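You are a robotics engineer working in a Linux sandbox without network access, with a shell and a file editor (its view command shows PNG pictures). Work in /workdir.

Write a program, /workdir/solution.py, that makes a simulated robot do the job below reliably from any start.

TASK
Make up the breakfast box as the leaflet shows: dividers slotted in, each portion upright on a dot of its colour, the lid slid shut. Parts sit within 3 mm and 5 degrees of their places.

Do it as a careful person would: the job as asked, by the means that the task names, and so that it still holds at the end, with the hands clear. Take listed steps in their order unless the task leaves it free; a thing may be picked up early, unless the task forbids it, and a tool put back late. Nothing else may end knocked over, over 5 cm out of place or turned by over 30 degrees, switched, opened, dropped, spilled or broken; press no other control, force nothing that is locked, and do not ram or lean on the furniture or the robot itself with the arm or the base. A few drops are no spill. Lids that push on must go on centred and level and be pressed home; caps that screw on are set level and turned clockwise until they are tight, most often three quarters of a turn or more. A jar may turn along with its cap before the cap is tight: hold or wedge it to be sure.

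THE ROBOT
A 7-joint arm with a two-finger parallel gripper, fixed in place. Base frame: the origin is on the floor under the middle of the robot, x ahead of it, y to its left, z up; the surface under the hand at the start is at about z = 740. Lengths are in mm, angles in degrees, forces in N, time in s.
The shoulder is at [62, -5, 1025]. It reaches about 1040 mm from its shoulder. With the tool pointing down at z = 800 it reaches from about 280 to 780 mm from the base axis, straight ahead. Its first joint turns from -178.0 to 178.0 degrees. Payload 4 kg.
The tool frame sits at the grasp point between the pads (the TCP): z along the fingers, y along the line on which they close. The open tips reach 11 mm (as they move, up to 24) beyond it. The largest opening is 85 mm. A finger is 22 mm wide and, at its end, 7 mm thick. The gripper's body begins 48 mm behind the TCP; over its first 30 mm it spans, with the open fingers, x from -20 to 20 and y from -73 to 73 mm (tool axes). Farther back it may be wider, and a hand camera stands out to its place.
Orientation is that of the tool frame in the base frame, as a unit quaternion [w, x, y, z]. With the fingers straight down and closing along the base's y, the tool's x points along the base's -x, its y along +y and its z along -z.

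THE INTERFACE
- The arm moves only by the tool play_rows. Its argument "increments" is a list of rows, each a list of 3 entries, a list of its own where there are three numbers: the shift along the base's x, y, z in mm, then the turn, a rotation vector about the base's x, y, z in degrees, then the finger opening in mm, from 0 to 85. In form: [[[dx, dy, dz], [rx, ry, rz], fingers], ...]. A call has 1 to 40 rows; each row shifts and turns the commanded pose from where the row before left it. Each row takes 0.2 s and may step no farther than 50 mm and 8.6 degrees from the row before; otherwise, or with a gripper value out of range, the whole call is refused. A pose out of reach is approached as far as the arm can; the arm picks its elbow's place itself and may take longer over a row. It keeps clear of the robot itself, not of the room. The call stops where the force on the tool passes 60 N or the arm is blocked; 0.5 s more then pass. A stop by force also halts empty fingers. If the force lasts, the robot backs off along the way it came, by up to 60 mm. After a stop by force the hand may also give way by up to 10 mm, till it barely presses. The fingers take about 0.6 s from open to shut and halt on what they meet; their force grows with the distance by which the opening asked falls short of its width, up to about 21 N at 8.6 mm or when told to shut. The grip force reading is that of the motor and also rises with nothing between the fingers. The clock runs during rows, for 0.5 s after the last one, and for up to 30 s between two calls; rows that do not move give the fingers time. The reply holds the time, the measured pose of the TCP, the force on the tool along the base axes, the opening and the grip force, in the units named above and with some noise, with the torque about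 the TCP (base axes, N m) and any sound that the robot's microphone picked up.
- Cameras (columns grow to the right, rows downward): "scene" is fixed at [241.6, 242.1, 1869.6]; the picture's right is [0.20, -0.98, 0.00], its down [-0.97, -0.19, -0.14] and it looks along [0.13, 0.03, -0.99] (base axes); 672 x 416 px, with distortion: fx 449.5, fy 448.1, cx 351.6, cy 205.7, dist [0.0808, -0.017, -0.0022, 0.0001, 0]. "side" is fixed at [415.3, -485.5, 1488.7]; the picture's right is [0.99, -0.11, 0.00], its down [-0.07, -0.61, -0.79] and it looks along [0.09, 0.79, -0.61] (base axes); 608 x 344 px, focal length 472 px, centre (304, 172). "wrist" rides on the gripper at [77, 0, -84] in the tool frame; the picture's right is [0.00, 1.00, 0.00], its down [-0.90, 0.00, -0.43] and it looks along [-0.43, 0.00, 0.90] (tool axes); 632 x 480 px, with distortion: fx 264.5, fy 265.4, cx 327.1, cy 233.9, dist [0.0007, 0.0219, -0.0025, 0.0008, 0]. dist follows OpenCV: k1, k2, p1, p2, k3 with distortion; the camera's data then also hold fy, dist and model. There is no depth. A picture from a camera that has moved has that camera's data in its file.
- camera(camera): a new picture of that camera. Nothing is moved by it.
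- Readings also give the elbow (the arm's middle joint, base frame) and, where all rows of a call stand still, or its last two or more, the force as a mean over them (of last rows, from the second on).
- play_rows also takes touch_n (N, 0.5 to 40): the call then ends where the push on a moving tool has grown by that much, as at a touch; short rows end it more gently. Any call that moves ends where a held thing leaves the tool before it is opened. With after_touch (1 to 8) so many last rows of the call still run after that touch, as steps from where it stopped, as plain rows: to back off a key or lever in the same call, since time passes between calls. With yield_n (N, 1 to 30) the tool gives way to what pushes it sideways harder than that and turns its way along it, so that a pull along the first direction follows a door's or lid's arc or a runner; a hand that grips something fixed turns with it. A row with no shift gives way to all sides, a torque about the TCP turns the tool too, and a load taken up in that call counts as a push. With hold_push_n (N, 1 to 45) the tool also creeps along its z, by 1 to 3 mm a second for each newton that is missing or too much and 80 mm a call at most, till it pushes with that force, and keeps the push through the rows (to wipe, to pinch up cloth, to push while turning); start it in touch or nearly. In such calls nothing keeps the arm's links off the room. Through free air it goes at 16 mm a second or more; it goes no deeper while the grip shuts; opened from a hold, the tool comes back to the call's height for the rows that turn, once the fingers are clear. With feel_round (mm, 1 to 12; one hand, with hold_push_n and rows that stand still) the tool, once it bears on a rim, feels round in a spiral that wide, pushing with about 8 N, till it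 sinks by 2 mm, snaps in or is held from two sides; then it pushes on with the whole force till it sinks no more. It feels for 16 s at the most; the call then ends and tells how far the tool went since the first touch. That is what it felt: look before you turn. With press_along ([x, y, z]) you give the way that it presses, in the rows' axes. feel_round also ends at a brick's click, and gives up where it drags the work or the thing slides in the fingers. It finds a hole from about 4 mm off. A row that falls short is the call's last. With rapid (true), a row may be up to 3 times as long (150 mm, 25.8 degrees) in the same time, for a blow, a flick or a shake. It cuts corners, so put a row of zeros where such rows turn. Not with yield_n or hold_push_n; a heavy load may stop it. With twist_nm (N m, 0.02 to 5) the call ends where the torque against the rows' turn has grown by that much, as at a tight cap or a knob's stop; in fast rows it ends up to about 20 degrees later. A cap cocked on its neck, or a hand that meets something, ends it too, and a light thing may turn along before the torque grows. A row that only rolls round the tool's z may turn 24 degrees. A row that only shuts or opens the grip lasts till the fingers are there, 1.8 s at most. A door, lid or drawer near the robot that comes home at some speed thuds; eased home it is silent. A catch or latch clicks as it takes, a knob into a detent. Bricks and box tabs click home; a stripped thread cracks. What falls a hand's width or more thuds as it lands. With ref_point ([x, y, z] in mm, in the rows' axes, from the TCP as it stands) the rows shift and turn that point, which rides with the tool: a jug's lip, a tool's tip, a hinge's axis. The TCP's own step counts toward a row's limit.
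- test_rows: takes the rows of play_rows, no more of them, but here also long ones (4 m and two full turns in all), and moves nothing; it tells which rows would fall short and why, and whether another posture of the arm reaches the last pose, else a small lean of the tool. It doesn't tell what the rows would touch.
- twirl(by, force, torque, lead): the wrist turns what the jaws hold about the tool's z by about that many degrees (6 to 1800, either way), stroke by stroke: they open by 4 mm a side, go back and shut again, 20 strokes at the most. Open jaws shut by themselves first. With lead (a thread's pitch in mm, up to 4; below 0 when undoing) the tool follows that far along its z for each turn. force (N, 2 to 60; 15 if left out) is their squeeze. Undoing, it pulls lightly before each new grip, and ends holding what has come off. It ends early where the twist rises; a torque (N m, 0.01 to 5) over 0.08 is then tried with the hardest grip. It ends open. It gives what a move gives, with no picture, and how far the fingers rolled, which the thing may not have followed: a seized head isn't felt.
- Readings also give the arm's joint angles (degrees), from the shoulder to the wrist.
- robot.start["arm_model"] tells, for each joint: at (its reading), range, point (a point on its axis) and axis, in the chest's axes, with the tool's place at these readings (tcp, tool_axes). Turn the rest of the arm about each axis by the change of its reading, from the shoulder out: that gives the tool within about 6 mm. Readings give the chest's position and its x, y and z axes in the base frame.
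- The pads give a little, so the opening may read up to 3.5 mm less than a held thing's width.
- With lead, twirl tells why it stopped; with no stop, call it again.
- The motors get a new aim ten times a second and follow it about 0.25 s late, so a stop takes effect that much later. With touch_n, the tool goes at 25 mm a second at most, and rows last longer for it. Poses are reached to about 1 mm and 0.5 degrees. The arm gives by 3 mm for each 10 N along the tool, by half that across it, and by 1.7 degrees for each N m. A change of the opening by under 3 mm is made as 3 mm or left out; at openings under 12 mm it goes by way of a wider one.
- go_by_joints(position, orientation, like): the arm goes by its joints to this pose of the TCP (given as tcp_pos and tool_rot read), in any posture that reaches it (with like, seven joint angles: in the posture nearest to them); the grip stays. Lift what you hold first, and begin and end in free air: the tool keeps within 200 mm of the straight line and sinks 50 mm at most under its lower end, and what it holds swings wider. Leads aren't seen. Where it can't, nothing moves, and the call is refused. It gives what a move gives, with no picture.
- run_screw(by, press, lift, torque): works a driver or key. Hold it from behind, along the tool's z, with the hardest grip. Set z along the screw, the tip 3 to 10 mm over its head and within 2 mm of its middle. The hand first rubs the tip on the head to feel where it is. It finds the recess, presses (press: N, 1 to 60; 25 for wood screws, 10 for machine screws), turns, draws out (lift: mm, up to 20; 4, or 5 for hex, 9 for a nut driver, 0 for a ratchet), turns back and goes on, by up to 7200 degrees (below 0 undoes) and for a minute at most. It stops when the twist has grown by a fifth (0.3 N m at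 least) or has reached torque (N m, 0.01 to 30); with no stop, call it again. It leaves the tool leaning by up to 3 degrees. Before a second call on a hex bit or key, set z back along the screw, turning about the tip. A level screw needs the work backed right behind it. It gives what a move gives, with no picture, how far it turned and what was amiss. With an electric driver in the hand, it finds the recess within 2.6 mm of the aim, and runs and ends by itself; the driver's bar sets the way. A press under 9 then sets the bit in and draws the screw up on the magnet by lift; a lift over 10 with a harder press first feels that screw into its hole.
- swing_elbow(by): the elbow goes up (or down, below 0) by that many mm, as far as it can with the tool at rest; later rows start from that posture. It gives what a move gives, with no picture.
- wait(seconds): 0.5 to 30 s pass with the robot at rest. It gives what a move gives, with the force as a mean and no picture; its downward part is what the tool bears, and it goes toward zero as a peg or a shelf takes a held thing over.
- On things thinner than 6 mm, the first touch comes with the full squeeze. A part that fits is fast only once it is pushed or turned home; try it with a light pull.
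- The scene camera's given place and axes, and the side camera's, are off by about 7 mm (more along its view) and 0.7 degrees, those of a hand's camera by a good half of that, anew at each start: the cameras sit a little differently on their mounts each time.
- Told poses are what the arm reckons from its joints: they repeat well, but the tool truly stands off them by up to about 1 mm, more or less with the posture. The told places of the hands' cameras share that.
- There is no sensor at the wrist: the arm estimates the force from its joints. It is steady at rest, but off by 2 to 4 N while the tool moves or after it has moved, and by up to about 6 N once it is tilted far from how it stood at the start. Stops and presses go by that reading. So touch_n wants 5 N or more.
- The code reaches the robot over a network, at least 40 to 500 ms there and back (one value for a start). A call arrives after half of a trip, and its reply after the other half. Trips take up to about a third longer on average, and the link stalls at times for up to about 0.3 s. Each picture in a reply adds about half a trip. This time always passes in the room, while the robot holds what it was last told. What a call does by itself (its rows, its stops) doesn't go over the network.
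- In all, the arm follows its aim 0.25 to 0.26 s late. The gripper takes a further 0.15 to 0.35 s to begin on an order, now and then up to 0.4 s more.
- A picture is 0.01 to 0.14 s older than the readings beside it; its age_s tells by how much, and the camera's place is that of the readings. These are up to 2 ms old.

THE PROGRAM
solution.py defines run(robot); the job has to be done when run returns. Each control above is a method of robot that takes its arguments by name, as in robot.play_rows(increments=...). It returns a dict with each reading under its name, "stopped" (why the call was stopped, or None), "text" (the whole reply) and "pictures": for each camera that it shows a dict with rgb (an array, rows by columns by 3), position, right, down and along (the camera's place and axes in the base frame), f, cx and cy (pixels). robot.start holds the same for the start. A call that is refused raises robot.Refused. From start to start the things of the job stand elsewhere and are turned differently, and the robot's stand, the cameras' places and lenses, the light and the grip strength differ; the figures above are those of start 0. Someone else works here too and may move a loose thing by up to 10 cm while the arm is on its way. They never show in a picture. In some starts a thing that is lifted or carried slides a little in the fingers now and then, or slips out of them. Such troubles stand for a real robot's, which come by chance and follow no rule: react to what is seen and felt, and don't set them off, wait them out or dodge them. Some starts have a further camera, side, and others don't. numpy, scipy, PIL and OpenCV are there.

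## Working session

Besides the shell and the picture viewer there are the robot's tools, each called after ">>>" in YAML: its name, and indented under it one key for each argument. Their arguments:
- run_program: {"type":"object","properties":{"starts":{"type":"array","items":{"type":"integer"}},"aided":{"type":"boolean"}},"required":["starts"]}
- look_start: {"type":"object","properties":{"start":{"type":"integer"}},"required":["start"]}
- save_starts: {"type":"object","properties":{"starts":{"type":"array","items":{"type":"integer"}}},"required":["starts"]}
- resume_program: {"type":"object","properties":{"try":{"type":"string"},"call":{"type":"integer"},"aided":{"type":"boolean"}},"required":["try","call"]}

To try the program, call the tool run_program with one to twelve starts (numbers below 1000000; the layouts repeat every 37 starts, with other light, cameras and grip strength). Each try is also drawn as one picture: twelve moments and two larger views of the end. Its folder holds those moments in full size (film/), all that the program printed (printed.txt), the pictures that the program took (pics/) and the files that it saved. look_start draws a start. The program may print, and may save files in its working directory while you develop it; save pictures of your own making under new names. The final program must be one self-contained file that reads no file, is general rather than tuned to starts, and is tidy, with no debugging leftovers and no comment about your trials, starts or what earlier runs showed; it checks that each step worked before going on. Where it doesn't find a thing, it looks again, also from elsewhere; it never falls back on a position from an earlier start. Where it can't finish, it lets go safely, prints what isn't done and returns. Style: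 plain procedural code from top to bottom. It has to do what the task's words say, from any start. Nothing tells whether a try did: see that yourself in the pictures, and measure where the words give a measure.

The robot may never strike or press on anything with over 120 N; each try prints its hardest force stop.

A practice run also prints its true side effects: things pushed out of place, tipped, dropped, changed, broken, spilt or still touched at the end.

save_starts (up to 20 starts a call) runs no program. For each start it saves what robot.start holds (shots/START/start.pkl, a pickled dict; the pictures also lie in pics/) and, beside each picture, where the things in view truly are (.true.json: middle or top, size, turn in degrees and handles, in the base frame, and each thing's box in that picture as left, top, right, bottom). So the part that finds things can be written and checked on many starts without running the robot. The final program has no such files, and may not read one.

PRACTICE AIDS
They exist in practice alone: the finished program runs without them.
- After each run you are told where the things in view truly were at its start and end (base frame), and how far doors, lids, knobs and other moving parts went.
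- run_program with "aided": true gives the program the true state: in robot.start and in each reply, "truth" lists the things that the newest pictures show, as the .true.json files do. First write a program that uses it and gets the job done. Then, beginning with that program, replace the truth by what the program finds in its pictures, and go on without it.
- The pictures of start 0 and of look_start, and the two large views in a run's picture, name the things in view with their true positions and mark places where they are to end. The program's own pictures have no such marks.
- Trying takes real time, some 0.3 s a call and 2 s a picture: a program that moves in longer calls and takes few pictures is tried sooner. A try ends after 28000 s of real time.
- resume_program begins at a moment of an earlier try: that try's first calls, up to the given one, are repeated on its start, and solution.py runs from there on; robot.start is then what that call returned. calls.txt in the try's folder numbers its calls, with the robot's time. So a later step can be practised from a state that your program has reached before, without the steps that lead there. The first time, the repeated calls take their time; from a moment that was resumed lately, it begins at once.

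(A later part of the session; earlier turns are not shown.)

```bash
cd /workdir && cat build.sh && wc -l src/*.py && ls dev && cat src/55_fallen.py
```

```text
#!/bin/sh
# concatenates the source parts (and optionally a dev file that overrides run) into solution.py
cd /workdir; cat src/*.py $@ > solution.py; python3 -m py_compile solution.py
    79 src/00_head.py
    66 src/10_geom.py
   219 src/20_arm.py
    60 src/25_clear.py
   284 src/30_cam.py
   204 src/40_box.py
   146 src/45_hunt.py
   213 src/50_dividers.py
   207 src/55_fallen.py
   250 src/60_portion_sight.py
   227 src/70_portions.py
   228 src/80_lid.py
    32 src/90_run.py
  2215 total
_state.py
ba1.py
ba2.py
base.py
cols.pkl
d1.py
d2.py
drop.py
drops.py
e1.py
g2.py
g3.py
geo.py
l1.py
l2.py
lib.py
lidonly.py
mkresume.py
o1
o2
off.py
r1.py
r2.py
rec.py
s1.py
t1.py
t10.py
t11.py
t12.py
t13.py
t14.py
t15.py
t16.py
t17.py
t18.py
t19.py
t2.py
t20.py
t21.py
t22.py
t23.py
t24.py
t25.py
t26.py
t27.py
t3.py
t30.py
t31.py
t32.py
t33.py
t34.py
t35.py
t36.py
t37.py
t38.py
t39.py
t4.py
t40.py
t41.py
t42.py
t43.py
t44.py
t45.py
t46.py
t47.py
t48.py
t49.py
t5.py
t50.py
t51.py
t52.py
t53.py
t54.py
t55.py
t56.py
t57.py
t6.py
t7.py
t8.py
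t9.py
woods.pkl
x0.npy
x5.npy
# ------------------------------------------------ a divider that has fallen

def notch_contrast(views, at, index, usable):
    """How plainly the notches show where a divider in this pose has them: a short one's below, the long one's above."""
    places = [0.0] if index else PITCH * np.arange(-1.5, 2)
    heights = np.arange(4.0, 15.0, 2.0) * (-1 if index else 1)
    contrasts = [0.0]
    for view, along in itertools.product(views, places):
        eye = unit(local(at, view.camera.p) - X * along)
        points = place(at, [[(along + aside, 0, height) for aside in np.arange(-7.0, 7.1)] for height in heights])
        if abs(eye[1]) > 0.25 and usable(view, points).all():
            tones = shade(sample(view.rgb, project(view, points))).mean(axis=0)
            contrasts.append(np.linalg.norm(tones[5:10] - tones[[0, 1, -2, -1]].mean(axis=0), axis=1).max())
    return float(np.mean(contrasts))


def fit_fallen(clues, at, index, solids):
    """Fit a divider that lies anyhow, taking it as flat or upright where that fits nearly as well."""
    square = turn(Z * heading(at.R[:, 0])) @ turn(X * 90 * round(heading(at.R[2, :0:-1]) / 90))
    starts = [(nudged(shifted(at, Z * up), [along, 0, 0, roll, 0, 0]), [3, 3, 3, 8, 3, 3], 0.1)
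              for along, up, roll in ((0, 0, 0), (8, 0, 0), (-8, 0, 0), (0, -4, 0), (0, -2, 12), (0, -2, -12))]
    starts += [(pose(at.p + Z * up, square), [3, 3, 3, *(0.01 + 3 * np.abs(square[2]))], 0.0) for up in (0, -3, -6)]
    views, best = [clue.view for clue in clues], hunt_score(clues, plate(at, index), solids)
    fits = [(*fit_block(views, divider_size(index), start, spread, (5, 3, 2, 2), solids), doubt) for start, spread, doubt in starts]
    return max(fits, key=lambda fit: fit[1] - fit[2] + hunt_score(clues, plate(fit[0], index), solids) / (best + 0.2))[:2]


def track_racks(views, hiding):
    """Measure the racks, which stand loose; the short dividers go with theirs."""
    for rack in bench.racks:
        at, share = fit_block(views, 2 * rack.half, rack.pose, [4, 4, 0.01, 0.01, 0.01, 2], (10, 6, 3, 2), hiding)
        debug("rack", share, at.p - rack.pose.p)
        if share > 0.5:
            if rack is bench.racks[1] and np.linalg.norm(at.p - rack.pose.p) > 3:
                bench.racked = [chain(at, chain(inverse(rack.pose), other)) for other in bench.racked]
            rack.pose = at


def find_astray(index):
    """The pose of a divider that is neither in its rack nor in its slots."""
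    track_box()
    lid, handle = lid_solids(bench.loose_lid)
    alike = box_solids()[4:] + racked_plates() + portion_solids() + [handle] + dot_solids(("red", "orange", "brown"))
    others = box_walls() + bench.racks + [box_floor(), lid]
    for at, clues in sightings(plate(bench.astray, index), walnut_in, bench.astray.p, alike, others):
        at, share = fit_fallen(clues, at, index, alike + others)
        views, ways = [clue.view for clue in clues], [at, nudged(at, [0, 0, 0, 180, 0, 0])]
        debug("fit", at.p, share, "rise", 90 - angle_between(at.R[:, 2], Z), np.array([notch_contrast(views, way, index, seen_past(alike + others, 0.0)) for way in ways]) * 10)
        if share > 0.55:
            track_racks(views, alike + box_walls() + [plate(at, index)])
            return max(ways, key=lambda way: notch_contrast(views, way, index, seen_past(alike + others, 0.0))
                       + 0.04 * way.R[2, 2] ** 3)
    bench.astray = None
    raise Trouble("the fallen divider was not found")


def edge_holds(at, index, solids, room):
    """The tool's poses that take a lying divider by its two long edges with this room, those near its middle first."""
    if abs(at.R[2, 2]) > 0.65:
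        return
    asides = sorted(np.linspace(-1, 1, 13 if index else 19) * (divider_size(index)[0] / 2 - 8), key=abs)
    for aside, tilt, yaw in itertools.product(asides, (0, 10, 20, -10), (0, 180)):
        R = tool_down(heading(at.R[:, 2] * [1, 1, 0]) + 90 + yaw, tilt)
        tip = place(at, X * aside) - Z * (np.abs(at.R[2, 1:]) @ (THICK, HIGH) / 2 - 11 * abs(R[2, 0]))
        tool = pose(tip - R[:, 2] * tip_reach(HIGH), R)
        if reachable(tool) and all(clearance(shifted(tool, Z * up), HIGH + 8, solids, TABLE - 5) > room
                                   for up in (1 + room, 15, 30)):
            yield tool


def rim_rests(index):
    """The poses in which a divider lies safely across the box's rim, the steadiest first."""
    half = divider_size(index)[0] / 2
    along = np.linspace(12 - half, half - 12, round(half / 1.5))
    rests = []
    for angle in range(0, 360, 15):
        R = turn(Z * angle) @ turn(-X * 90)
        centres = place(bench.box, grid(-INNER, INNER, 8.0, RIM + THICK / 2).reshape(-1, 3))
        points = centres[:, None, None] + along[:, None] * R[:, 0] + np.array([-10, 10])[:, None, None] * R[:, 2]
        borne = np.min([distance_to(wall, points - Z * THICK) for wall in box_walls()[:3]], axis=0) < 0
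        span = np.minimum(np.max(borne * along, axis=2), np.max(borne * -along, axis=2)).min(axis=1)
        rests += [(width, pose(centre, R)) for width, centre, ends in zip(span, centres, points)
                  if width > 25 and ends[..., 1].max() < 85]
    return [rest for _, rest in sorted(rests, key=lambda rest: -rest[0])]


def plan_rest(at, index, solids):
    """An edge hold on a lying divider, and a place on the rim where it can then be taken by its faces; or None."""
    tools = [tool for room in (2.5, 0.5) for tool in itertools.islice(edge_holds(at, index, solids, room), 6)]
    for rest in rim_rests(index) if tools else ():
        if rest.R[2, 1] * at.R[2, 1] < 0:
            rest = nudged(rest, [0, 0, 0, 0, 0, 180])
        puts = [chain(rest, chain(inverse(at), tool)) for tool in tools]
        fitting = [tool for tool, put in zip(tools, puts)
                   if reachable(put) and clearance(shifted(put, Z * 5), HIGH + 8, solids) > 0]
        if fitting and all(face_hold(shifted(rest, shift), index, solids, 16) for shift in (4 * X, -4 * X, 4 * Y, -4 * Y)):
            return fitting[0], rest
    return None


def touch_down(tool, opening):
    """Bring the fingertips down to this pose, or to just over the ground if they feel it there."""
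    travel(shifted(tool, Z * 50), opening=opening)
    lower(shifted(tool, -Z * 2), 30.0, 6.0)
    settle()
    debug("touch", (arm.at.p - tool.p)[2], arm.force)
    if (arm.at.p - tool.p)[2] > 3.5:
        arm.shunned.append((tool, 10.0))
        raise Trouble("the fingers met something on their way down")
    move(pose([*tool.p[:2], arm.at.p[2] + 0.8], tool.R))


def lay_on_rim(at, index, tool, rest):
    """Take a lying divider by its long edges, and lay it across the box's rim."""
    touch_down(tool, HIGH + 8)
    width = np.abs(at.R.T @ tool.R[:, 1])[1:] @ (THICK, HIGH)
    grasp("divider", plate(chain(inverse(arm.aim), at), index), width, width - 10)
    move(shifted(arm.aim, Z * 25), step=6.0)
    travel(shifted(tool_for(rest), Z * 45))
    lower(shifted(tool_for(rest), -Z * 2), 15.0, 6.0)
    bench.astray = rest
    release(8.0)


def pushes(moving, fixed, lengths):
    """Straight pushes on the first of the moving solids with the flat of the shut fingers, as (tool, shift)."""
    at = moving[0].pose
    points = np.vstack([place(solid.pose, surface_of(solid)[0]) for solid in moving])
    ground = bench.box.p[2] if distance_to(box_block(), at.p) < 0 else ground_under(moving[0])
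    least = min(0.0, *(distance_to(solid, points).min() for solid in fixed)) - 1.5
    for angle in heading(at.R[:, 0]) + np.arange(0, 360, 90):
        way, side, tools = level(angle), level(angle + 90), []
        behind = at.p * [1, 1, 0] - way * (np.abs(way @ at.R) @ moving[0].half + 12)
        for roll, aside, lean, yaw in itertools.product((0, 15, -15), (0, 4, -4, 8, -8), (0, 15, 30, -15, -30), (90, -90)):
            R = turn(side * lean + way * roll) @ tool_down(angle + yaw)
            tip = behind + side * aside + Z * (ground + np.abs(R[2, :2]) @ (11.0, 7.3))
            tool = pose(tip - R[:, 2] * tip_reach(0.0), R)
            tools += [tool] * (reachable(tool) and all(clearance(shifted(tool, Z * up), 0.0, moving + fixed, TABLE - 5) > 1.5
                                                       for up in (2, 20, 40)))
        for length in lengths:
            shift = way * length
            tools = [tool for tool in tools if reachable(shifted(tool, shift))
                     and clearance(shifted(tool, shift + Z * 2), 0.0, fixed, TABLE - 5) > 1.5]
            x, y, _ = (points + shift).T
            if (not tools or min(distance_to(solid, points + shift).min() for solid in fixed) < least
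                    or np.any((np.array([x.min() < -420, y.min() < -265, y.max() > 90])) & (way[[0, 1, 1]] * (-1, -1, 1) > 0.3))):
                break
            yield tools[0], shift


def push(tool, shift):
    touch_down(tool, 0.0)
    move(shifted(arm.aim, shift + 4.7 * unit(shift)), step=5.0, touch_n=15.0)
    move(shifted(arm.aim, -4 * unit(shift)))
    free_hand()


def has_room(at, index, solids):
    return any(edge_holds(at, index, solids, 2.5)) or (at.R[2, 2] > 0.6 and face_hold(at, index, solids))


def freeing_push(at, index, solids):
    """A push after which a divider has room for the fingers beside it, or None."""
    for tool, shift in pushes([plate(at, index)], solids, np.arange(8.0, 200.0, 8.0)):
        if all(has_room(shifted(at, shift * part), index, solids) for part in (0.85, 1.0)):
            return tool, shift
    return None


def make_room(at, index, solids):
    """Push a fallen divider clear of what is in the fingers' way, or else the short dividers' rack a little aside."""
    found = freeing_push(at, index, solids)
    if found:
        bench.astray = shifted(at, found[1])
        return push(*found)
    for rack in bench.racks[1:]:
        fixed = [solid for solid in solids if distance_to(rack, solid.pose.p) > 15]
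        for tool, shift in pushes([rack] + racked_plates(), fixed, [28.0]):
            moved = block(shifted(rack.pose, shift), np.zeros(3), 2 * rack.half)
            racked = [shifted(other, shift) for other in bench.racked]
            after = fixed + [moved] + [plate(other, 1) for other in racked]
            if (np.linalg.norm(moved.pose.p - bench.rack_home) < 35 and clearance(tool, 0.0, [plate(at, index)], TABLE - 5) > 2
                    and (has_room(at, index, after) or freeing_push(at, index, after))):
                bench.racks[1], bench.racked = moved, racked
                return push(tool, shift)
    raise Trouble("the fallen divider cannot be taken")


def recover_divider(index):
    """Get a fallen divider into the hand, upright and level: at once, or by way of the rim, making room if need be."""
    for _ in range(6):
        at = bench.astray = find_astray(index)
        debug_astray(at)
        solids = divider_obstacles()
        hold = face_hold(at, index, solids, 14)
        plan = None if hold else plan_rest(at, index, solids)
        hold = hold or (None if plan else face_hold(at, index, solids))
        if hold:
            take_by_faces(at, index, hold)
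            return level_divider(index)
        if plan:
            lay_on_rim(at, index, *plan)
        else:
            make_room(at, index, solids)
    raise Trouble("the fallen divider is not yet in the hand")
```

```bash
cd /workdir && cat src/00_head.py src/90_run.py src/50_dividers.py
```

```text
"""Make up the breakfast box: dividers, back row, front row, sliding lid.

Lengths are in mm and angles in degrees. Once the box is found, all poses are
in the bench frame: the origin is in the middle of the box's floor as it first
stood, x runs along the box toward the end where the lid goes in, y toward the
back row, z up.
"""
import functools
import itertools
import math
from types import SimpleNamespace

import cv2
import numpy as np
from scipy.ndimage import gaussian_filter1d, map_coordinates
from scipy.optimize import least_squares, linear_sum_assignment
from scipy.spatial.transform import Rotation

# The box and its parts.
FLOOR_IN_BASE = 755.2
MAT, TABLE = -6.0, -15.0
PITCH, DOT_RADIUS = 64.0, 19.0
INNER, WALL = np.array([158.0, 62.0]), 8.0
RIM, SILL = 61.5, 51.5
LONG, SHORT, THICK, HIGH = 315.0, 123.0, 4.0, 34.0
LONG_RACK, SHORT_RACK, RACK_HEIGHT = np.array([180.0, 28.0]), np.array([80.0, 166.0]), 14.0
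LID, HANDLE = np.array([324.0, 131.0, 5.0]), np.array([48.0, 15.0, 18.0])
GROOVE, LID_PLAY, LID_SHUT = 52.0, 0.8, 4.0
MOUTH = INNER[0] + WALL

# The dots in the leaflet's order: the back row, then the front row.
COLOURS = ["red", "orange", "purple", "brown", "yellow",
           "green", "black", "white", "white", "pink"]
DOTS = np.array([[(i - 2) * PITCH, side * PITCH / 2, 0.0]
                 for side in (1, -1) for i in range(5)])

# How each dot differs from the wood around it, in lightness, redness and yellowness.
DOT_SHADES = {"red": (-0.38, 0.5, -0.05), "orange": (-0.21, 0.14, 0.3), "purple": (-0.39, 0.09, -0.48),
              "brown": (-0.41, 0.08, -0.11), "yellow": (-0.03, 0.0, 0.3), "green": (-0.44, -0.52, -0.23),
              "black": (-0.85, -0.12, -0.35), "white": (0.32, -0.15, -0.39), "pink": (0.09, 0.13, -0.27)}

# Each surface's palest and deepest tone, against white and the picture's middle lightness.
TONES = {"red": ((0.15, 0.35, 0.13), (-0.7, 1.25, 0.63)), "orange": ((0.3, 0.38, 0.52), (-0.35, 0.66, 1.6)),
         "purple": ((0.1, 0.12, -0.12), (-0.6, 0.5, -0.45)), "brown": ((-0.1, 0.16, 0.16), (-0.75, 0.35, 0.46)),
         "yellow": ((0.35, 0.09, 0.52), (-0.1, 0.15, 1.35)), "green": ((0.1, -0.2, 0.05), (-0.55, -0.6, 0.15)),
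         "black": ((-0.1, -0.02, -0.04), (-1.4, 0.03, 0.02)), "white": ((0.75, -0.02, -0.04), (0.2, -0.04, -0.06)),
         "pink": ((0.5, 0.24, -0.02), (-0.1, 0.39, 0.02)), "mat": ((0.05, -0.13, -0.21), (-0.3, -0.21, -0.33)),
         "wood": ((0.35, 0.11, 0.25), (-0.1, 0.18, 0.4), (0.45, 0.12, 0.38), (-0.5, 0.27, 0.75))}

# The portions: radius and height by colour. Those in JARS have a white label and a rounded foot.
PORTIONS = {"red": (19.0, 46.0), "orange": (19.0, 46.0), "purple": (19.0, 46.0), "brown": (19.0, 46.0),
            "yellow": (18.5, 46.0), "green": (18.5, 44.0), "black": (18.5, 44.0),
            "white": (18.5, 40.0), "pink": (18.5, 40.0)}
JARS = ("red", "orange", "purple", "brown")
ROUNDING = {True: (1.5, 4.0), False: (0.5, 0.5)}
LABEL_EDGES = (-14.0, 2.8)
RELEASE = 3.5
PLAIN = 0.024

# The arm.
UPPER_ARM, FOREARM, WRIST_TO_TCP = 420.8, 314.3, 309.5
TRAVEL = 124.0
# Sections of a finger: how far behind the tip, how thick from the pad's face, half the width.
FINGER = ([(back, 7.3, 11.0) for back in np.arange(0, 37, 3.5)]
          + [(back, 13.5, 7.0) for back in np.arange(8, 37, 3.5)]
          + [(40, 17.0, 13), (45, 24.5, 14), (50, 29.0, 14), (55, 33.7, 14), (63, 33.7, 18), (71, 33.7, 20)])
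# Spheres round the gripper's body, its camera and the wrist: x, y, z and radius in the tool frame.
BODY = np.array([(0, -20, -68, 24), (0, 20, -68, 24), (0, 0, -105, 44), (0, 0, -140, 48), (0, 0, -190, 52),
                 (0, 0, -250, 60), (0, 0, -310, 72), (72, 0, -98, 32), (45, 0, -125, 30)], float)
X, Y, Z = np.eye(3)

arm = SimpleNamespace()
bench = SimpleNamespace(astray=None, dividers=0, packed=0, portions=[None] * len(COLOURS), handled=set(), lid=None)


class Trouble(Exception):
    """A step that could not be done."""


# ----------------------------------------------------------------- the job

def attempt(step, *arguments):
    """Do a step; after trouble, free the hand and begin it anew. Returns whether it was done."""
    arm.shunned = []
    for _ in range(12):
        try:
            step(*arguments)
            return True
        except (Trouble, arm.robot.Refused) as trouble:
            print(f"Trouble: {trouble}")
        for _ in range(2):
            try:
                free_hand()
                break
            except (Trouble, arm.robot.Refused) as trouble:
                print(f"Trouble: {trouble}")
    return False


def run(robot):
    start_arm(robot)
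    steps = [("finding the box", find_box), ("measuring the box", calibrate), ("finding the parts", find_parts),
             ("the long divider", slot_divider, 0)]
    steps += [(f"short divider {index}", slot_divider, index) for index in range(1, 5)]
    steps += [(f"the {colour} portion", pack, index) for index, colour in enumerate(COLOURS)]
    steps += [("the lid", shut_lid)]
    for number, (_, *step) in enumerate(steps):
        if not attempt(*step):
            print("Not done: " + ", ".join(name for name, *_ in steps[number:]))
            return
    print("The breakfast box is made up.")
# ------------------------------------------------------------ the dividers

def fit_block(views, size, at, spread, reaches, hiding=()):
    """Fit a block to the edges in the views; spread is for its shift and turn in its own axes."""
    sights = sights_of(views, lambda x, eye: block_outline(nudged(at, x), size, eye, 4.0), seen_past(hiding))
    x, share = fit_outline(sights, spread, reaches)
    return nudged(at, x), share


def spot_dividers(views, index, taken):
    """The poses of the dividers of this kind that stand outside the solids that are taken, the nearest to the box first."""
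    points = grid((-480, -280), (480, 100), 2.5, HIGH - 5)
    plans = [plan_view(view, colour_maps(view)["brown"], points) for view in views]
    walnut = np.min([np.where(seen, image, 1.0) for image, seen in plans], axis=0)
    walnut *= (sum(seen for _, seen in plans) > 0) & np.all([distance_to(solid, points) > 4 for solid in taken], axis=0)
    size = divider_size(index)
    end = size[0] / 2
    pattern = np.array([(x, y, weight / 16) for x in np.linspace(4 - end, end - 4, 16)
                        for y, weight in ((0, 0.8), (-12, -0.3), (12, -0.3))]
                       + [(side * (end + more), 0, -0.02 * np.sign(more)) for side in (1, -1)
                          for more in (-10, -7, -4.5, -2, 2, 4.5, 7, 10)])
    scores, yaws = best_matches([cv2.GaussianBlur(walnut, (0, 0), 0.6)], [pattern], points, np.arange(0, 180, 1.0))
    found = []
    for _ in range(min(4, 5 - bench.dividers) if index else 1):
        at, score = peak_pose(scores, yaws, points)
        scores[distance_to(plate(at, index), points) < 25] = 0
        at, share = fit_block(views, size, shifted(at, Z * (2.5 - HIGH / 2)), [4, 2, 1, 0.3, 0.3, 1], (6, 3, 2), [box_block()])
        found += [at] * bool(score > 0.35 and share > 0.5)
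    return sorted(found, key=lambda at: np.linalg.norm(at.p - bench.box.p))


def find_dividers(index, taken=()):
    """The poses of the dividers of this kind that stand in their rack, the nearest to the box first."""
    racks = [(0, -110), (-290, -70)]
    for x, y in [racks[index > 0], racks[index == 0], (280, -100), (-200, -180), racks[index > 0]]:
        views = [look_at((x - 20, y - 20, 20), 300.0, 90.0, 18.0), look_at((x + 20, y, 20), 270.0, 70.0, 15.0)]
        found = spot_dividers(views, index, [box_block(), *taken])
        if found:
            return found
    raise Trouble("no divider was found")


def rack_under(dividers, size):
    middle = np.mean([at.p for at in dividers], axis=0) * [1, 1, 0] + Z * (MAT + RACK_HEIGHT / 2)
    return block(pose(middle, dividers[0].R), np.zeros(3), (*size, RACK_HEIGHT))


def find_parts():
    """Note where the racks, the short dividers, the lid and the portions are."""
    long, = find_dividers(0)
    bench.racked = find_dividers(1, [block(long, np.zeros(3), (LONG + 10, 25, HIGH))])
    if len(bench.racked) < 4:
        raise Trouble("not all short dividers were found")
    bench.racks = [rack_under([long], LONG_RACK), rack_under(bench.racked, SHORT_RACK)]
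    bench.rack_home = bench.racks[1].pose.p
    bench.loose_lid = find_lid()
    survey()


def racked_plates():
    return [plate(at, 1) for at in bench.racked]


def lid_solids(at):
    return [block(at, np.zeros(3), LID), lid_handle(at)]


def divider_obstacles():
    return box_solids() + bench.racks + racked_plates() + lid_solids(bench.loose_lid) + portion_solids()


def ground_under(solid):
    """The level of the mat, or of the table where the solid reaches lower than that."""
    return TABLE if solid.pose.p[2] - np.abs(solid.pose.R[2]) @ solid.half < MAT - 4 else MAT


def face_hold(at, index, solids, least=8):
    """A way to take a divider by its faces, at least this deep from its top edge, or None.

    One that lies too flat for the hand is rolled up about its foot as the fingers close, and gives way as it does.
    """
    slot, ground = divider_slot(index), ground_under(plate(at, index))
    asides = (17.0, 30.0) if index else (0.0, 20.0, -20.0)
    for roll in (0.0, 15.0, 25.0, 35.0, 45.0):
        foot = nudged(at, [0, 0, -HIGH / 2, -roll * np.sign(at.R[2, 1]), 0, 0])
        rolled = nudged(foot, [0, 0, HIGH / 2, 0, 0, 0])
        opening = round(12 + 2 * HIGH * math.sin(math.radians(roll)))
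        give = HIGH * (1 - math.cos(math.radians(roll))) + tip_reach(THICK) - tip_reach(opening)
        for aside, tilt, yaw in itertools.product(asides, range(0, 45, 5), (0.0, 180.0)) if rolled.R[2, 2] > 0.5 else ():
            R = tool_down(yaw, tilt)
            for depth in range(18, least - 1, -1):
                grip = pose(Z * (HIGH / 2 - depth + 11 * abs(R[0, 2])) - aside * level(yaw) - R[:, 2] * tip_reach(THICK), R)
                tool = chain(rolled, shifted(grip, -Z * give))
                puts = [chain(nudged(slot, [0, 0, 0, 0, 0, spin]), grip) for spin in (0, 180)]
                if not reachable(tool):
                    break
                if (all(clearance(shifted(tool, rolled.R[:, 2] * back), width, solids, ground) > 2.5
                        for back, width in ((0, opening), (0, THICK), (15, opening), (30, opening)))
                        and any(reachable(put) and clearance(put, 12.0, box_walls()) > 2.5 for put in puts)):
                    return SimpleNamespace(grip=shifted(grip, -Z * give / 3), tool=tool, opening=opening, way=rolled.R[:, 2])
    return None


def take_by_faces(at, index, hold):
    """Take a divider, and bring it upright."""
    travel(shifted(hold.tool, hold.way * 40 + Z * 20), opening=85.0)
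    spread = [2 if index else 0.01, 2, 0.3, 0.01, 0.01, 0.5] if at.R[2, 2] > 0.9 else [0.3] * 6
    seen, share = fit_block([look()], divider_size(index), at, spread, (6, 3, 2), divider_obstacles())
    debug("hover", share, local(at, seen.p))
    if share < 0.45:
        raise Trouble("the divider is no longer where it was")
    tool = chain(seen, chain(inverse(at), hold.tool))
    set_fingers(hold.opening)
    reach_down(tool, 32.0 + hold.opening / 5, "divider", hold.way)
    bench.astray = at
    grasp("divider", plate(inverse(hold.grip), index), THICK, 0.0)
    move(shifted(tool, Z * 25), step=6.0)
    if hold.way[2] < 0.99:
        high = shifted(chain(arm.aim, arm.held.pose), Z * max(0.0, TRAVEL - arm.aim.p[2]))
        move(tool_for(high), tool_for(pose(high.p, turn(Z * heading(high.R[:, 0])))), step=15.0, swivel=5.0)
    put = tool_for(divider_slot(index))
    if not reachable(put) or clearance(put, 12.0, box_walls()) < 2.5:
        arm.held.pose = nudged(arm.held.pose, [0, 0, 0, 0, 0, 180])


def take_divider(index):
    bench.astray = bench.racks[min(index, 1)].pose
    at, *others = find_dividers(index)
    if index:
        bench.racked = others
    square = heading(divider_slot(index).R[:, 0])
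    at = pose(at.p, turn(Z * (square + wrap(heading(at.R[:, 0]) - square, 180.0))))
    hold = face_hold(at, index, divider_obstacles())
    if not hold:
        raise Trouble("the divider is out of reach")
    take_by_faces(at, index, hold)


def measure_held_divider(view):
    seen, share = fit_block([view], 2 * arm.held.half, chain(view.tool, arm.held.pose),
                            [3, 0.5, 0.5, 0.1, 0.5, 0.3], (8, 4, 2))
    debug_held(view, seen, share)
    if share < 0.4:
        raise Trouble("the divider is not seen in the hand")
    arm.held.pose = chain(inverse(view.tool), seen)


def check_divider(index):
    """See from above that a divider sits in its slots."""
    free_hand()
    view = look()
    track_box(view)
    slot = divider_slot(index)
    at, share = fit_block([view], divider_size(index), slot, [0.5, 1, 2, 0.1, 0.5, 0.3], (8, 4, 2), box_solids())
    debug("check", share, local(slot, at.p))
    if share < 0.4:
        raise Trouble("the divider is not seen in its slots")
    if np.linalg.norm(at.p - slot.p) > 2.8:
        raise Trouble("the divider does not sit in its slots")


def level_divider(index):
    """Press the held divider on the box's rim: that levels it in the fingers, and tells how deep it sits in them."""
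    x, y = (INNER + WALL / 2) * ((-1, 0) if index else (0, -1))
    rest = pose(place(bench.box, [x, y, RIM + HIGH / 2]), divider_slot(index).R)
    travel(tool_for(shifted(rest, Z * 30)))
    if move(tool_for(shifted(rest, -Z * 6)), step=2.5, touch_n=14.0):
        settle()
        now = chain(arm.at, arm.held.pose)
        debug("levelled", now.p - rest.p, arm.force)
        arm.held.pose = chain(inverse(arm.at), pose([*now.p[:2], rest.p[2]], turn(Z * heading(now.R[:, 0]))))
    move(shifted(arm.aim, Z * 25), step=6.0)


def lower_divider(index):
    """Bring the held divider in askew, square it between the walls and lower it; returns whether it went down."""
    def over_slot(height, yaw):
        return tool_for(nudged(divider_slot(index), [0, 0, height, 0, 0, yaw]))

    skew = 25.0 if index else 15.0
    skew = max((skew, -skew), key=lambda yaw: reach_margin(over_slot(76, yaw)))
    travel(over_slot(76, skew))
    view = look()
    measure_held_divider(view)
    track_box(view)
    travel(over_slot(76, skew))
    if not move(over_slot(48, skew), step=5.0, touch_n=8.0):
        move(over_slot(48, skew / 2), over_slot(48, 0), swivel=2.5)
        move(over_slot(-1.5, 0), step=3.0, touch_n=14.0)
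        if (arm.at.p - over_slot(0, 0).p)[2] < 3:
            return True
        move(over_slot(48, 0), over_slot(48, skew), step=5.0, swivel=2.5)
    move(over_slot(76, skew), step=5.0)
    track_box(look())
    return False


def slot_divider(index):
    if bench.astray:
        recover_divider(index)
    else:
        take_divider(index)
    for _ in range(4):
        if lower_divider(index):
            release(10.0)
            bench.astray = divider_slot(index)
            check_divider(index)
            bench.astray, bench.dividers = None, index + 1
            return
        level_divider(index)
    raise Trouble("the divider does not go down into its slots")
```

```bash
cd /workdir && cat src/10_geom.py src/20_arm.py src/25_clear.py; cat dev/t50.py dev/drops.py dev/rec.py
```

```text
# ---------------------------------------------------------------- geometry

def turn(vector):
    return Rotation.from_rotvec(vector, degrees=True).as_matrix()


def turn_of(R):
    return Rotation.from_matrix(R).as_rotvec(degrees=True)


def unit(v):
    return v / np.maximum(np.linalg.norm(v, axis=-1, keepdims=True), 1e-9)


def wrap(angle, period=360.0):
    return (angle + period / 2) % period - period / 2


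def heading(v):
    return math.degrees(math.atan2(v[1], v[0]))


def level(angle):
    """The level unit vector with this heading."""
    return np.array([math.cos(math.radians(angle)), math.sin(math.radians(angle)), 0.0])


def angle_between(a, b):
    return math.degrees(math.atan2(np.linalg.norm(np.cross(a, b)), np.dot(a, b)))


def tool_down(yaw, tilt=0.0):
    """Fingers down, the camera toward yaw; a positive tilt points them that way too."""
    return turn(Z * yaw) @ np.diag([1.0, -1.0, -1.0]) @ turn(Y * tilt)


def pose(p, R):
    return SimpleNamespace(p=np.array(p, float), R=np.array(R, float))


def chain(a, b):
    """Pose b, given in the frame of pose a, in a's own frame of reference."""
    return pose(a.p + a.R @ b.p, a.R @ b.R)


def inverse(a):
    return pose(-a.p @ a.R, a.R.T)


def shifted(a, shift):
    return pose(a.p + shift, a.R)


def nudged(a, x):
    """Pose a, shifted by x[:3] and turned by x[3:6] in its own axes."""
    return chain(a, pose(x[:3], turn(x[3:6])))


def place(a, points):
    return np.asarray(points) @ a.R.T + a.p


def local(a, points):
    return (np.asarray(points) - a.p) @ a.R


# --------------------------------------------------------------------- arm

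def start_arm(robot):
    model = robot.start["arm_model"]
    arm.robot = robot
    arm.base = pose(np.zeros(3), np.eye(3))
    arm.shoulder = np.array(robot.start["chest position"]) + [*model["point"][0][:2], model["point"][1][2]]
    arm.opening = 85.0
    arm.camera_error = np.zeros(6)
    arm.gain = np.ones(3, np.float32)
    arm.mounts = []
    arm.held = None
    arm.shunned = []
    note(robot.start)
    arm.aim = arm.at
    note_mount(robot.start["pictures"]["wrist"])


def note(reply):
    w, x, y, z = reply["tool_rot"]
    arm.reading = reply
    arm.at = chain(arm.base, pose(reply["tcp_pos"], Rotation.from_quat([x, y, z, w]).as_matrix()))
    arm.width = reply["gripper_width"]
    arm.force = arm.base.R @ reply["force"]


def use_frame(frame):
    """Reckon all poses from now on in this frame, which is given in the present one."""
    back = inverse(frame)
    arm.base, arm.aim, arm.at = (chain(back, a) for a in (arm.base, arm.aim, arm.at))


def shoulder():
    return place(arm.base, arm.shoulder)


def raised_arm(tool):
    """The upper arm and the forearm as vectors, with the elbow at its highest; None if out of reach."""
    span = tool.p - WRIST_TO_TCP * tool.R[:, 2] - shoulder()
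    length = np.linalg.norm(span)
    if length > UPPER_ARM + FOREARM - 1 or math.hypot(*span[:2]) < 240:
        return None
    along = span / length
    foot = (UPPER_ARM ** 2 - FOREARM ** 2 + length ** 2) / (2 * length)
    upper = foot * along + math.sqrt(UPPER_ARM ** 2 - foot ** 2) * unit(Z - along * along[2])
    return upper, span - upper


def reach_margin(tool, least_bend=2.0, most_elbow=135.0):
    """Degrees left to the nearest limit of elbow and wrist with the elbow up; below 0 if out of reach.

    The wrist has to stay bent downward: where it passes through straight, it flips.
    """
    z, links = tool.R[:, 2], raised_arm(tool)
    if links is None:
        return -90.0
    upper, fore = links
    elbow, wrist = angle_between(upper, fore), angle_between(fore, z)
    roll = angle_between(np.cross(z, np.cross(fore, z)), tool.R[:, 0])
    bend = math.degrees(math.atan2(np.cross(fore, z) @ unit(np.cross(upper, fore)), fore @ z))
    return min(elbow - 28, most_elbow - elbow, wrist - 20, 108 - wrist, 150 - roll, bend - least_bend)


def swing_and_yaw(tool, roll=0.0):
    """The tool's lean and its yaw, the yaw unwrapped so that the last joint lies near roll."""
    z = tool.R[:, 2]
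    swing = unit(np.cross(-Z, z)) * angle_between(-Z, z)
    ahead = heading(arm.base.R[:, 0])
    outward = ahead + wrap(heading(tool.p - WRIST_TO_TCP * z - shoulder()) - ahead)
    return swing, outward + roll + wrap(heading(turn(-swing) @ tool.R[:, 0]) - outward - roll)


def play(rows, **options):
    """Play rows of (shift, turn, opening); returns why they were stopped, or None."""
    for first in range(0, len(rows), 40):
        batch = rows[first:first + 40]
        note(arm.robot.play_rows(
            increments=[[(s @ arm.base.R).tolist(), (t @ arm.base.R).tolist(), min(float(g), 85.0)]
                        for s, t, g in batch],
            **options))
        for shift, rotation, arm.opening in batch:
            arm.aim = pose(arm.aim.p + shift, turn(rotation) @ arm.aim.R)
        stopped, error = arm.reading["stopped"], chain(inverse(arm.aim), arm.at)
        debug_lag(error)
        if np.linalg.norm(error.p) > 7 + 0.3 * np.linalg.norm(arm.force) or np.linalg.norm(turn_of(error.R)) > 5:
            stopped = stopped or "it fell short"
        if stopped:
            arm.aim = arm.at
        if arm.held and ("left the tool" in (stopped or "") or arm.width < arm.held.width - 5):
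            name, arm.held = arm.held.name, None
            raise Trouble(f"the {name} slipped out of the fingers")
        if stopped:
            return stopped
    return None


def rows_to(goal, start, opening, step, swivel):
    roll = arm.reading["joint angles"][6]
    swing0, yaw0 = swing_and_yaw(start, roll if start is arm.aim else 0.0)
    swing1, yaw1 = swing_and_yaw(goal)
    count = max(1, math.ceil(np.linalg.norm(goal.p - start.p) / step),
                math.ceil((abs(yaw1 - yaw0) + np.linalg.norm(swing1 - swing0)) / swivel))
    path = [turn(swing0 + (swing1 - swing0) * k) @ tool_down(yaw0 + (yaw1 - yaw0) * k)
            for k in np.linspace(0, 1, count + 1)]
    return [((goal.p - start.p) / count, turn_of(b @ a.T), opening) for a, b in zip(path, path[1:])]


def move(*goals, opening=None, step=40.0, swivel=8.0, **options):
    """Move the tool through these poses along straight lines; returns why it was stopped, or None."""
    opening = arm.opening if opening is None else opening
    rows = []
    for start, goal in zip((arm.aim, *goals), goals):
        rows += rows_to(goal, start, opening, step, swivel)
    return play(rows, **options)


def raise_elbow():
    """Keep the elbow up, away from the furniture."""
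    links = raised_arm(arm.aim)
    if links:
        sag = (shoulder() + links[0] - place(arm.base, arm.reading["elbow"]))[2]
        if sag > 12:
            note(arm.robot.swing_elbow(by=float(sag)))


def unwind():
    """High over the table, take up the usual posture again: elbow up, wrist bent down and not rolled."""
    move(shifted(arm.aim, Z * max(0.0, 200 - arm.aim.p[2])), step=20.0)
    ahead = heading(np.array([150.0, -120.0, 0.0]) - shoulder())
    tool = pose(shoulder() * [1, 1, 0] + 540 * level(ahead) + Z * 300, tool_down(ahead, 15.0))
    move(pose(tool.p, tool_down(heading(arm.aim.R[:, 0]))))
    raise_elbow()
    told = chain(inverse(arm.base), tool)
    x, y, z, w = Rotation.from_matrix(told.R).as_quat()
    note(arm.robot.go_by_joints(position=told.p.tolist(), orientation=[w, x, y, z],
                                like=[heading(told.p - arm.shoulder), 10, 0, 95, 0, 60, 0]))
    arm.aim = arm.at


def travel(goal, opening=None):
    """Go up, across and down to a pose, and get there in the usual posture."""
    for again in (True, False):
        height = max(TRAVEL, min(arm.aim.p[2], goal.p[2]))
        way = [shifted(a, Z * (height - a.p[2])) for a in (arm.aim, goal) if a.p[2] < height - 1]
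        if np.linalg.norm(goal.p - arm.aim.p) < 12:
            way = []
        stopped = move(*way, goal, opening=opening)
        if not stopped and arm.reading["joint angles"][5] > 0:
            return raise_elbow()
        debug("unwind", stopped, arm.reading["joint angles"])
        if again:
            unwind()
    arm.shunned.append((goal, 70.0))
    raise Trouble(f"the arm did not get where it should: {stopped or 'its wrist flipped'}")


def set_fingers(opening):
    still = np.zeros(3)
    return play([(still, still, opening)] * 2)


def settle():
    """Let the arm come to rest, and bring the reckoned aim toward the measured pose."""
    note(arm.robot.wait(seconds=0.5))
    error = chain(inverse(arm.aim), arm.at)
    arm.aim = nudged(arm.aim, 0.3 * np.r_[error.p, turn_of(error.R)])


def lower(goal, height, force, way=Z):
    """Come down to a pose, at last against this way and feeling for a touch; True if kept from it."""
    near = shifted(goal, way * height)
    stopped = (move(shifted(near, Z * max(0.0, (arm.aim.p - near.p)[2])), near, step=15.0)
               or move(goal, step=4.0, touch_n=force))
    return bool(stopped) and (arm.at.p - goal.p) @ way > 2.0


def reach_down(tool, height, name, way=Z):
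    """Come down to take a thing; a pose at which the fingers meet something is not tried again."""
    if lower(tool, height, 8.0, way):
        arm.shunned.append((tool, 10.0))
        raise Trouble(f"the fingers met something beside the {name}")


def grasp(name, solid, width, opening):
    """Shut the fingers on a thing of this width; solid is its shape in the tool's frame."""
    set_fingers(opening)
    if abs(arm.width - width) > 4.5:
        raise Trouble(f"the {name} was missed")
    arm.held = SimpleNamespace(name=name, width=arm.width, origin=arm.aim, **vars(solid))


def release(gap):
    """Open the fingers by this much and draw them up."""
    opening, arm.held = arm.held.width + gap, None
    set_fingers(opening)
    move(shifted(arm.aim, Z * 40), step=6.0)


def free_hand():
    """Put a held thing back where it was taken, and bring the hand up and open."""
    if arm.held:
        origin = arm.held.origin
        travel(shifted(origin, Z * 70))
        lower(origin, 35.0, 10.0)
        release(6.0)
    move(shifted(arm.aim, Z * max(0.0, TRAVEL - arm.aim.p[2])), step=15.0)
    set_fingers(85.0)


def tool_for(at):
    """The tool's pose that brings the held thing to this pose."""
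    return chain(at, inverse(arm.held.pose))


def tip_reach(opening):
    """How far the fingertips stand out beyond the TCP."""
    return float(np.interp(opening, [0, 20, 40, 60, 85], [23.6, 23.7, 22.0, 18.7, 10.7]))


# --------------------------------------------------------------- clearance

def block(frame, centre, size):
    return SimpleNamespace(pose=chain(frame, pose(centre, np.eye(3))), half=np.array(size) / 2, round=False)


def can(frame, radius, height):
    return SimpleNamespace(pose=frame, half=np.array([radius, radius, height / 2]), round=True)


def held_solids(tool):
    """What the hand holds, with the tool at this pose."""
    if arm.held is None:
        return []
    return [SimpleNamespace(pose=chain(tool, arm.held.pose), half=arm.held.half, round=arm.held.round)]


def distance_to(solid, points):
    inside = local(solid.pose, points)
    if solid.round:
        beyond = np.stack([np.hypot(inside[..., 0], inside[..., 1]), np.abs(inside[..., 2])], -1) - solid.half[1:]
    else:
        beyond = np.abs(inside) - solid.half
    return np.linalg.norm(np.maximum(beyond, 0), axis=-1) + np.minimum(beyond.max(axis=-1), 0)


@functools.lru_cache(maxsize=None)
def hand_spheres(opening):
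    tip = tip_reach(opening)
    fingers = [(x, side * (opening / 2 + out), tip - back, 0.0) for back, thick, half in FINGER
               for side in (1, -1) for out in (0.0, thick) for x in np.linspace(-half, half, 5)]
    return np.vstack([fingers, BODY])


def clearance(tool, opening, solids, ground=MAT):
    """The least gap between the hand and these solids, the ground, the leaflet, or the walls and cabinet."""
    spheres = hand_spheres(opening)
    points, radii = place(tool, spheres[:, :3]), spheres[:, 3]
    x, y, z = points.T
    gaps = [z - np.where(radii > 0, MAT + 20, ground),
            np.where(np.abs(x) < 300, 95.0, 135.0) + 0.2 * np.minimum(z, 350.0) - y,
            x + 520.0,
            np.hypot(np.maximum(560.0 - x, 0), np.maximum(195.0 - z, 0))]
    gaps += [distance_to(solid, points) for solid in solids]
    return float(np.min(np.min(gaps, axis=0) - radii))


def shunned(tool):
    """Whether a pose is much like one that has failed in this step."""
    return any(np.linalg.norm(tool.p - failed.p) + np.linalg.norm(turn_of(tool.R @ failed.R.T)) / 2 < radius
               for failed, radius in arm.shunned)


def reachable(tool):
    """Whether the arm can take this pose and also go straight up from it to travel."""
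    above = shifted(tool, Z * max(0.0, TRAVEL - tool.p[2]))
    return (min(reach_margin(tool), reach_margin(above)) > 0 and clearance(above, 85.0, []) > 5
            and not shunned(tool) and not shunned(above))


exec(open('/workdir/dev/lib.py').read())
import time
for s in range(int(sys.argv[1]),37,2):
    d,things,B=shot(s); use_frame(B); bench.box=pose(np.zeros(3),np.eye(3)); out=[]; t0=time.time()
    P=[true_pose(t) for t in things[:5]]
    bench.racks=[rack_under(P[:1],LONG_RACK),rack_under(P[1:],SHORT_RACK)]; bench.loose_lid=[true_pose(t) for t in things if 'lid' in t['name']][0]; bench.loose_lid.p[2]=-3.5
    for i,at in enumerate(P):
        slot=divider_slot(i); bench.dividers=i; bench.racked=P[i+1:] if i else []
        if at.R[:,0]@slot.R[:,0]<0: at=nudged(at,[0,0,0,0,0,180])
        h=face_hold(at,i,divider_obstacles())
        if h: g=h.grip; tip=g.p+g.R[:,2]*tip_reach(4); out.append(f"{17-tip[2]:.0f}/{angle_between(g.R[:,2],-Z):.0f}"+('' if h.opening==12 else '!'))
        else: out.append('X')
    for i,k,c,yaws in ((1,1,(-200,-170),(90,270,0,180)),(4,4,(-200,-170),(90,270)),(0,0,(0,-170),(0,180))):
        bench.dividers=k; bench.racked=[]
        for yaw in yaws:
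            at=pose([*c,-4],turn(Z*yaw)@turn(X*90)); t0=time.time()
            pl=plan_rest(at,i,divider_obstacles())
            if pl: h=face_hold(pl[1],i,divider_obstacles(),14); out.append(f"[{pl[1].p[0]:.0f},{pl[1].p[1]:.0f},{heading(pl[1].R[:,2]):.0f} o{h.opening} {time.time()-t0:.0f}s]")
            else: out.append(f'[none {time.time()-t0:.0f}s]')
    print(s,*out,flush=True)
    if s>13: break
SKIP+=['pack','shut_lid']
_lower_divider=lower_divider; DROPPED=set(); RNG=[]
def lower_divider(i):
    if not RNG: RNG.append(np.random.default_rng(int(abs(arm.camera_error[0])*1e5)))
    if i not in DROPPED:
        DROPPED.add(i)
        goal=tool_for(nudged(divider_slot(i),[0,0,76,0,0,RNG[0].choice([-1,1])*(25 if i else 15)]))
        up=shifted(arm.aim,Z*(goal.p[2]-arm.aim.p[2]))
        rows=rows_to(up,arm.aim,0.0,40.0,8.0)+rows_to(goal,up,0.0,40.0,8.0)
        k=RNG[0].integers(0,max(1,len(rows)-2)); arm.held=None
        dprint('--- drop',i,k,len(rows),arm.reading['time'])
        play([(s,t,14.0 if n>=k else 0.0) for n,(s,t,g) in enumerate(rows)]); set_fingers(14.0)
        raise Trouble('dropped')
    return _lower_divider(i)
import pickle, time
np.set_printoptions(precision=1, suppress=True, linewidth=200)
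LOG=[]
_make_view=make_view
TRUTH=[None]
import builtins
DBG=open('debug.txt','w')
def dprint(*a,**k): builtins.print(*a,file=DBG,flush=True,**k)
def print(*a):
    dprint(*a)
    if "dropped" not in str(a): builtins.print(LABEL[0],*a)
class Spy:
    def __init__(s,r):
        s.n=0
        for k,p in r.start['pictures'].items(): p['_n']=k
        s.r=r; s.start=r.start; s.Refused=r.Refused; TRUTH[0]=r.start.get('truth')
    def __getattr__(s,k):
        def f(**a):
            o=getattr(s.r,k)(**a)
            if k=='camera':
                o['pictures'][a['camera']]['_n']=s.n; s.n+=1
            if o.get('truth'): TRUTH[0]=o['truth']
            if o.get('stopped'): dprint('   STOP',LABEL[0],o['time'],k,o['stopped'][:60],np.round(chain(arm.base,pose(o['tcp_pos'],np.eye(3))).p))
            if 'sound' in o.get('text','').lower(): dprint('   SOUND',LABEL[0],[l[:60] for l in o['text'].split('\n') if 'sound' in l.lower()])
            return o
        return f
LABEL=['']
def make_view(picture,on_hand):
    v=_make_view(picture,on_hand)
    import sys
    fr=sys._getframe(1); names=[]
    while fr and len(names)<5: names.append(fr.f_code.co_name); fr=fr.f_back
    LOG.append(dict(label=LABEL[0],callers=names,n=picture['_n'],joints=arm.reading['joint angles'],lid=bench.lid,told=v.told,on_hand=on_hand,width=v.width,focal=v.focal,centre=v.centre,dist=v.dist,truth=TRUTH[0],box=getattr(bench,'box',None),base=arm.base,held=arm.held and SimpleNamespace(**vars(arm.held)),portions=list(bench.portions),packed=bench.packed,dividers=bench.dividers,time=arm.reading['time']))
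    return v
def dump():
    pickle.dump(dict(views=LOG,arm={k:v for k,v in vars(arm).items() if k not in('robot','reading')},bench=vars(bench)),open('views.pkl','wb'))
def true_pose(t):
    return chain(arm.base,pose(t['centre'],turn(Z*t['yaw'])))
def debug(*a,**k):
    dprint(LABEL[0],*[round(float(x),2) if isinstance(x,(float,np.floating)) else (x[:40] if isinstance(x,str) else x) for x in a],**k)
def truths(word):
    return [(true_pose(t),t) for t in TRUTH[0] or [] if word in t['name']]
NAMES={'stra':'red','marm':'orange','plum':'purple','nut ':'brown','bisc':'yellow','gree':'green','grou':'black','crea':'white','suga':'pink'}
def debug_truth(i):
    if not TRUTH[0]: return
    at=bench.portions[i]; c=[(np.linalg.norm(true_pose(t).p-at.p),true_pose(t).p,t['tilt']) for t in TRUTH[0] or [] if NAMES.get(t['name'][:4])==COLOURS[i]]
    if c: _,p,t=min(c,key=lambda a:a[0])
    if c and (np.linalg.norm(at.p-p)>2 or t or at.R[2,2]<0.99): debug('at',at.p,'err',at.p-p,'tilt',angle_between(at.R[:,2],Z),t)

def report():
    if not TRUTH[0]: return
    D=[p for p,t in truths('divider')]
    if len(D)<5: return
    c=np.mean([d.p for d in D],0)*[1,1,0]; S=sorted((d.p for d in D[1:]),key=lambda p:p[0]); B=pose(c,turn(Z*heading(3*(S[3]-S[0])+S[2]-S[1])))
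    out=[]
    for p,t in truths(''):
        q=local(B,p.p)
        if NAMES.get(t['name'][:4]): e=min((q-d for d in DOTS),key=np.linalg.norm); out.append(f"{t['name'][:4]} {e[0]:.1f},{e[1]:.1f}"+(f" TILT {t['tilt']}" if t['tilt'] else ''))
        if 'lid' in t['name']: out.append(f'lid {q}')
    dprint('box',c,round(heading(B.R[:,0]),1),'; '.join(out))

def debug_held(view,seen,share):
    was=chain(view.tool,arm.held.pose); d=(seen.p-was.p)@view.tool.R; r=turn_of(seen.R@was.R.T)@view.tool.R
    c=[(np.linalg.norm(true_pose(t).p-seen.p),t) for t in TRUTH[0] or []]; e=None
    if c and 'lid' not in arm.held.name: t=min(c,key=lambda a:a[0])[1]; e=(true_pose(t).p-seen.p)@view.tool.R
    if share<0.5 or np.linalg.norm(d)>2 or np.linalg.norm(r)>1.2 or (e is not None and np.linalg.norm(e)>3): debug('held',arm.held.name[:6],share,d,r,'true-seen',e)
_attempt=attempt
def attempt(step,*a):
    LABEL[0]=step.__name__[0]+''.join(map(str,a)) if a else step.__name__[:4]
    if step.__name__ in SKIP: return True
    return _attempt(step,*a)
SKIP=[]
_run=run
def run(robot):
    try:
        _run(Spy(robot)); report()
        dprint('box at',bench.box.p,round(heading(bench.box.R[:,0]),1),'cpu',round(time.process_time()))
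    finally: dump()
def debug_lag(error):
    if not arm.reading['stopped'] and (np.linalg.norm(error.p)>4 or np.linalg.norm(turn_of(error.R))>2): debug('lag',arm.reading['time'],error.p,turn_of(error.R),arm.force)
def debug_astray(at):
    c=[(np.linalg.norm(p.p-at.p),p,t) for p,t in truths('divider')]
    if c: _,p,t=min(c,key=lambda a:a[0]); debug('astray',at.p,'err',at.p-p.p,'tilt',angle_between(at.R[:,2],Z),t['tilt'],'top',heading(at.R[:,2]))
_push=push
def push(tool,shift): debug('push',tool.p,shift,'lean',angle_between(tool.R[:,2],-Z)); return _push(tool,shift)
```

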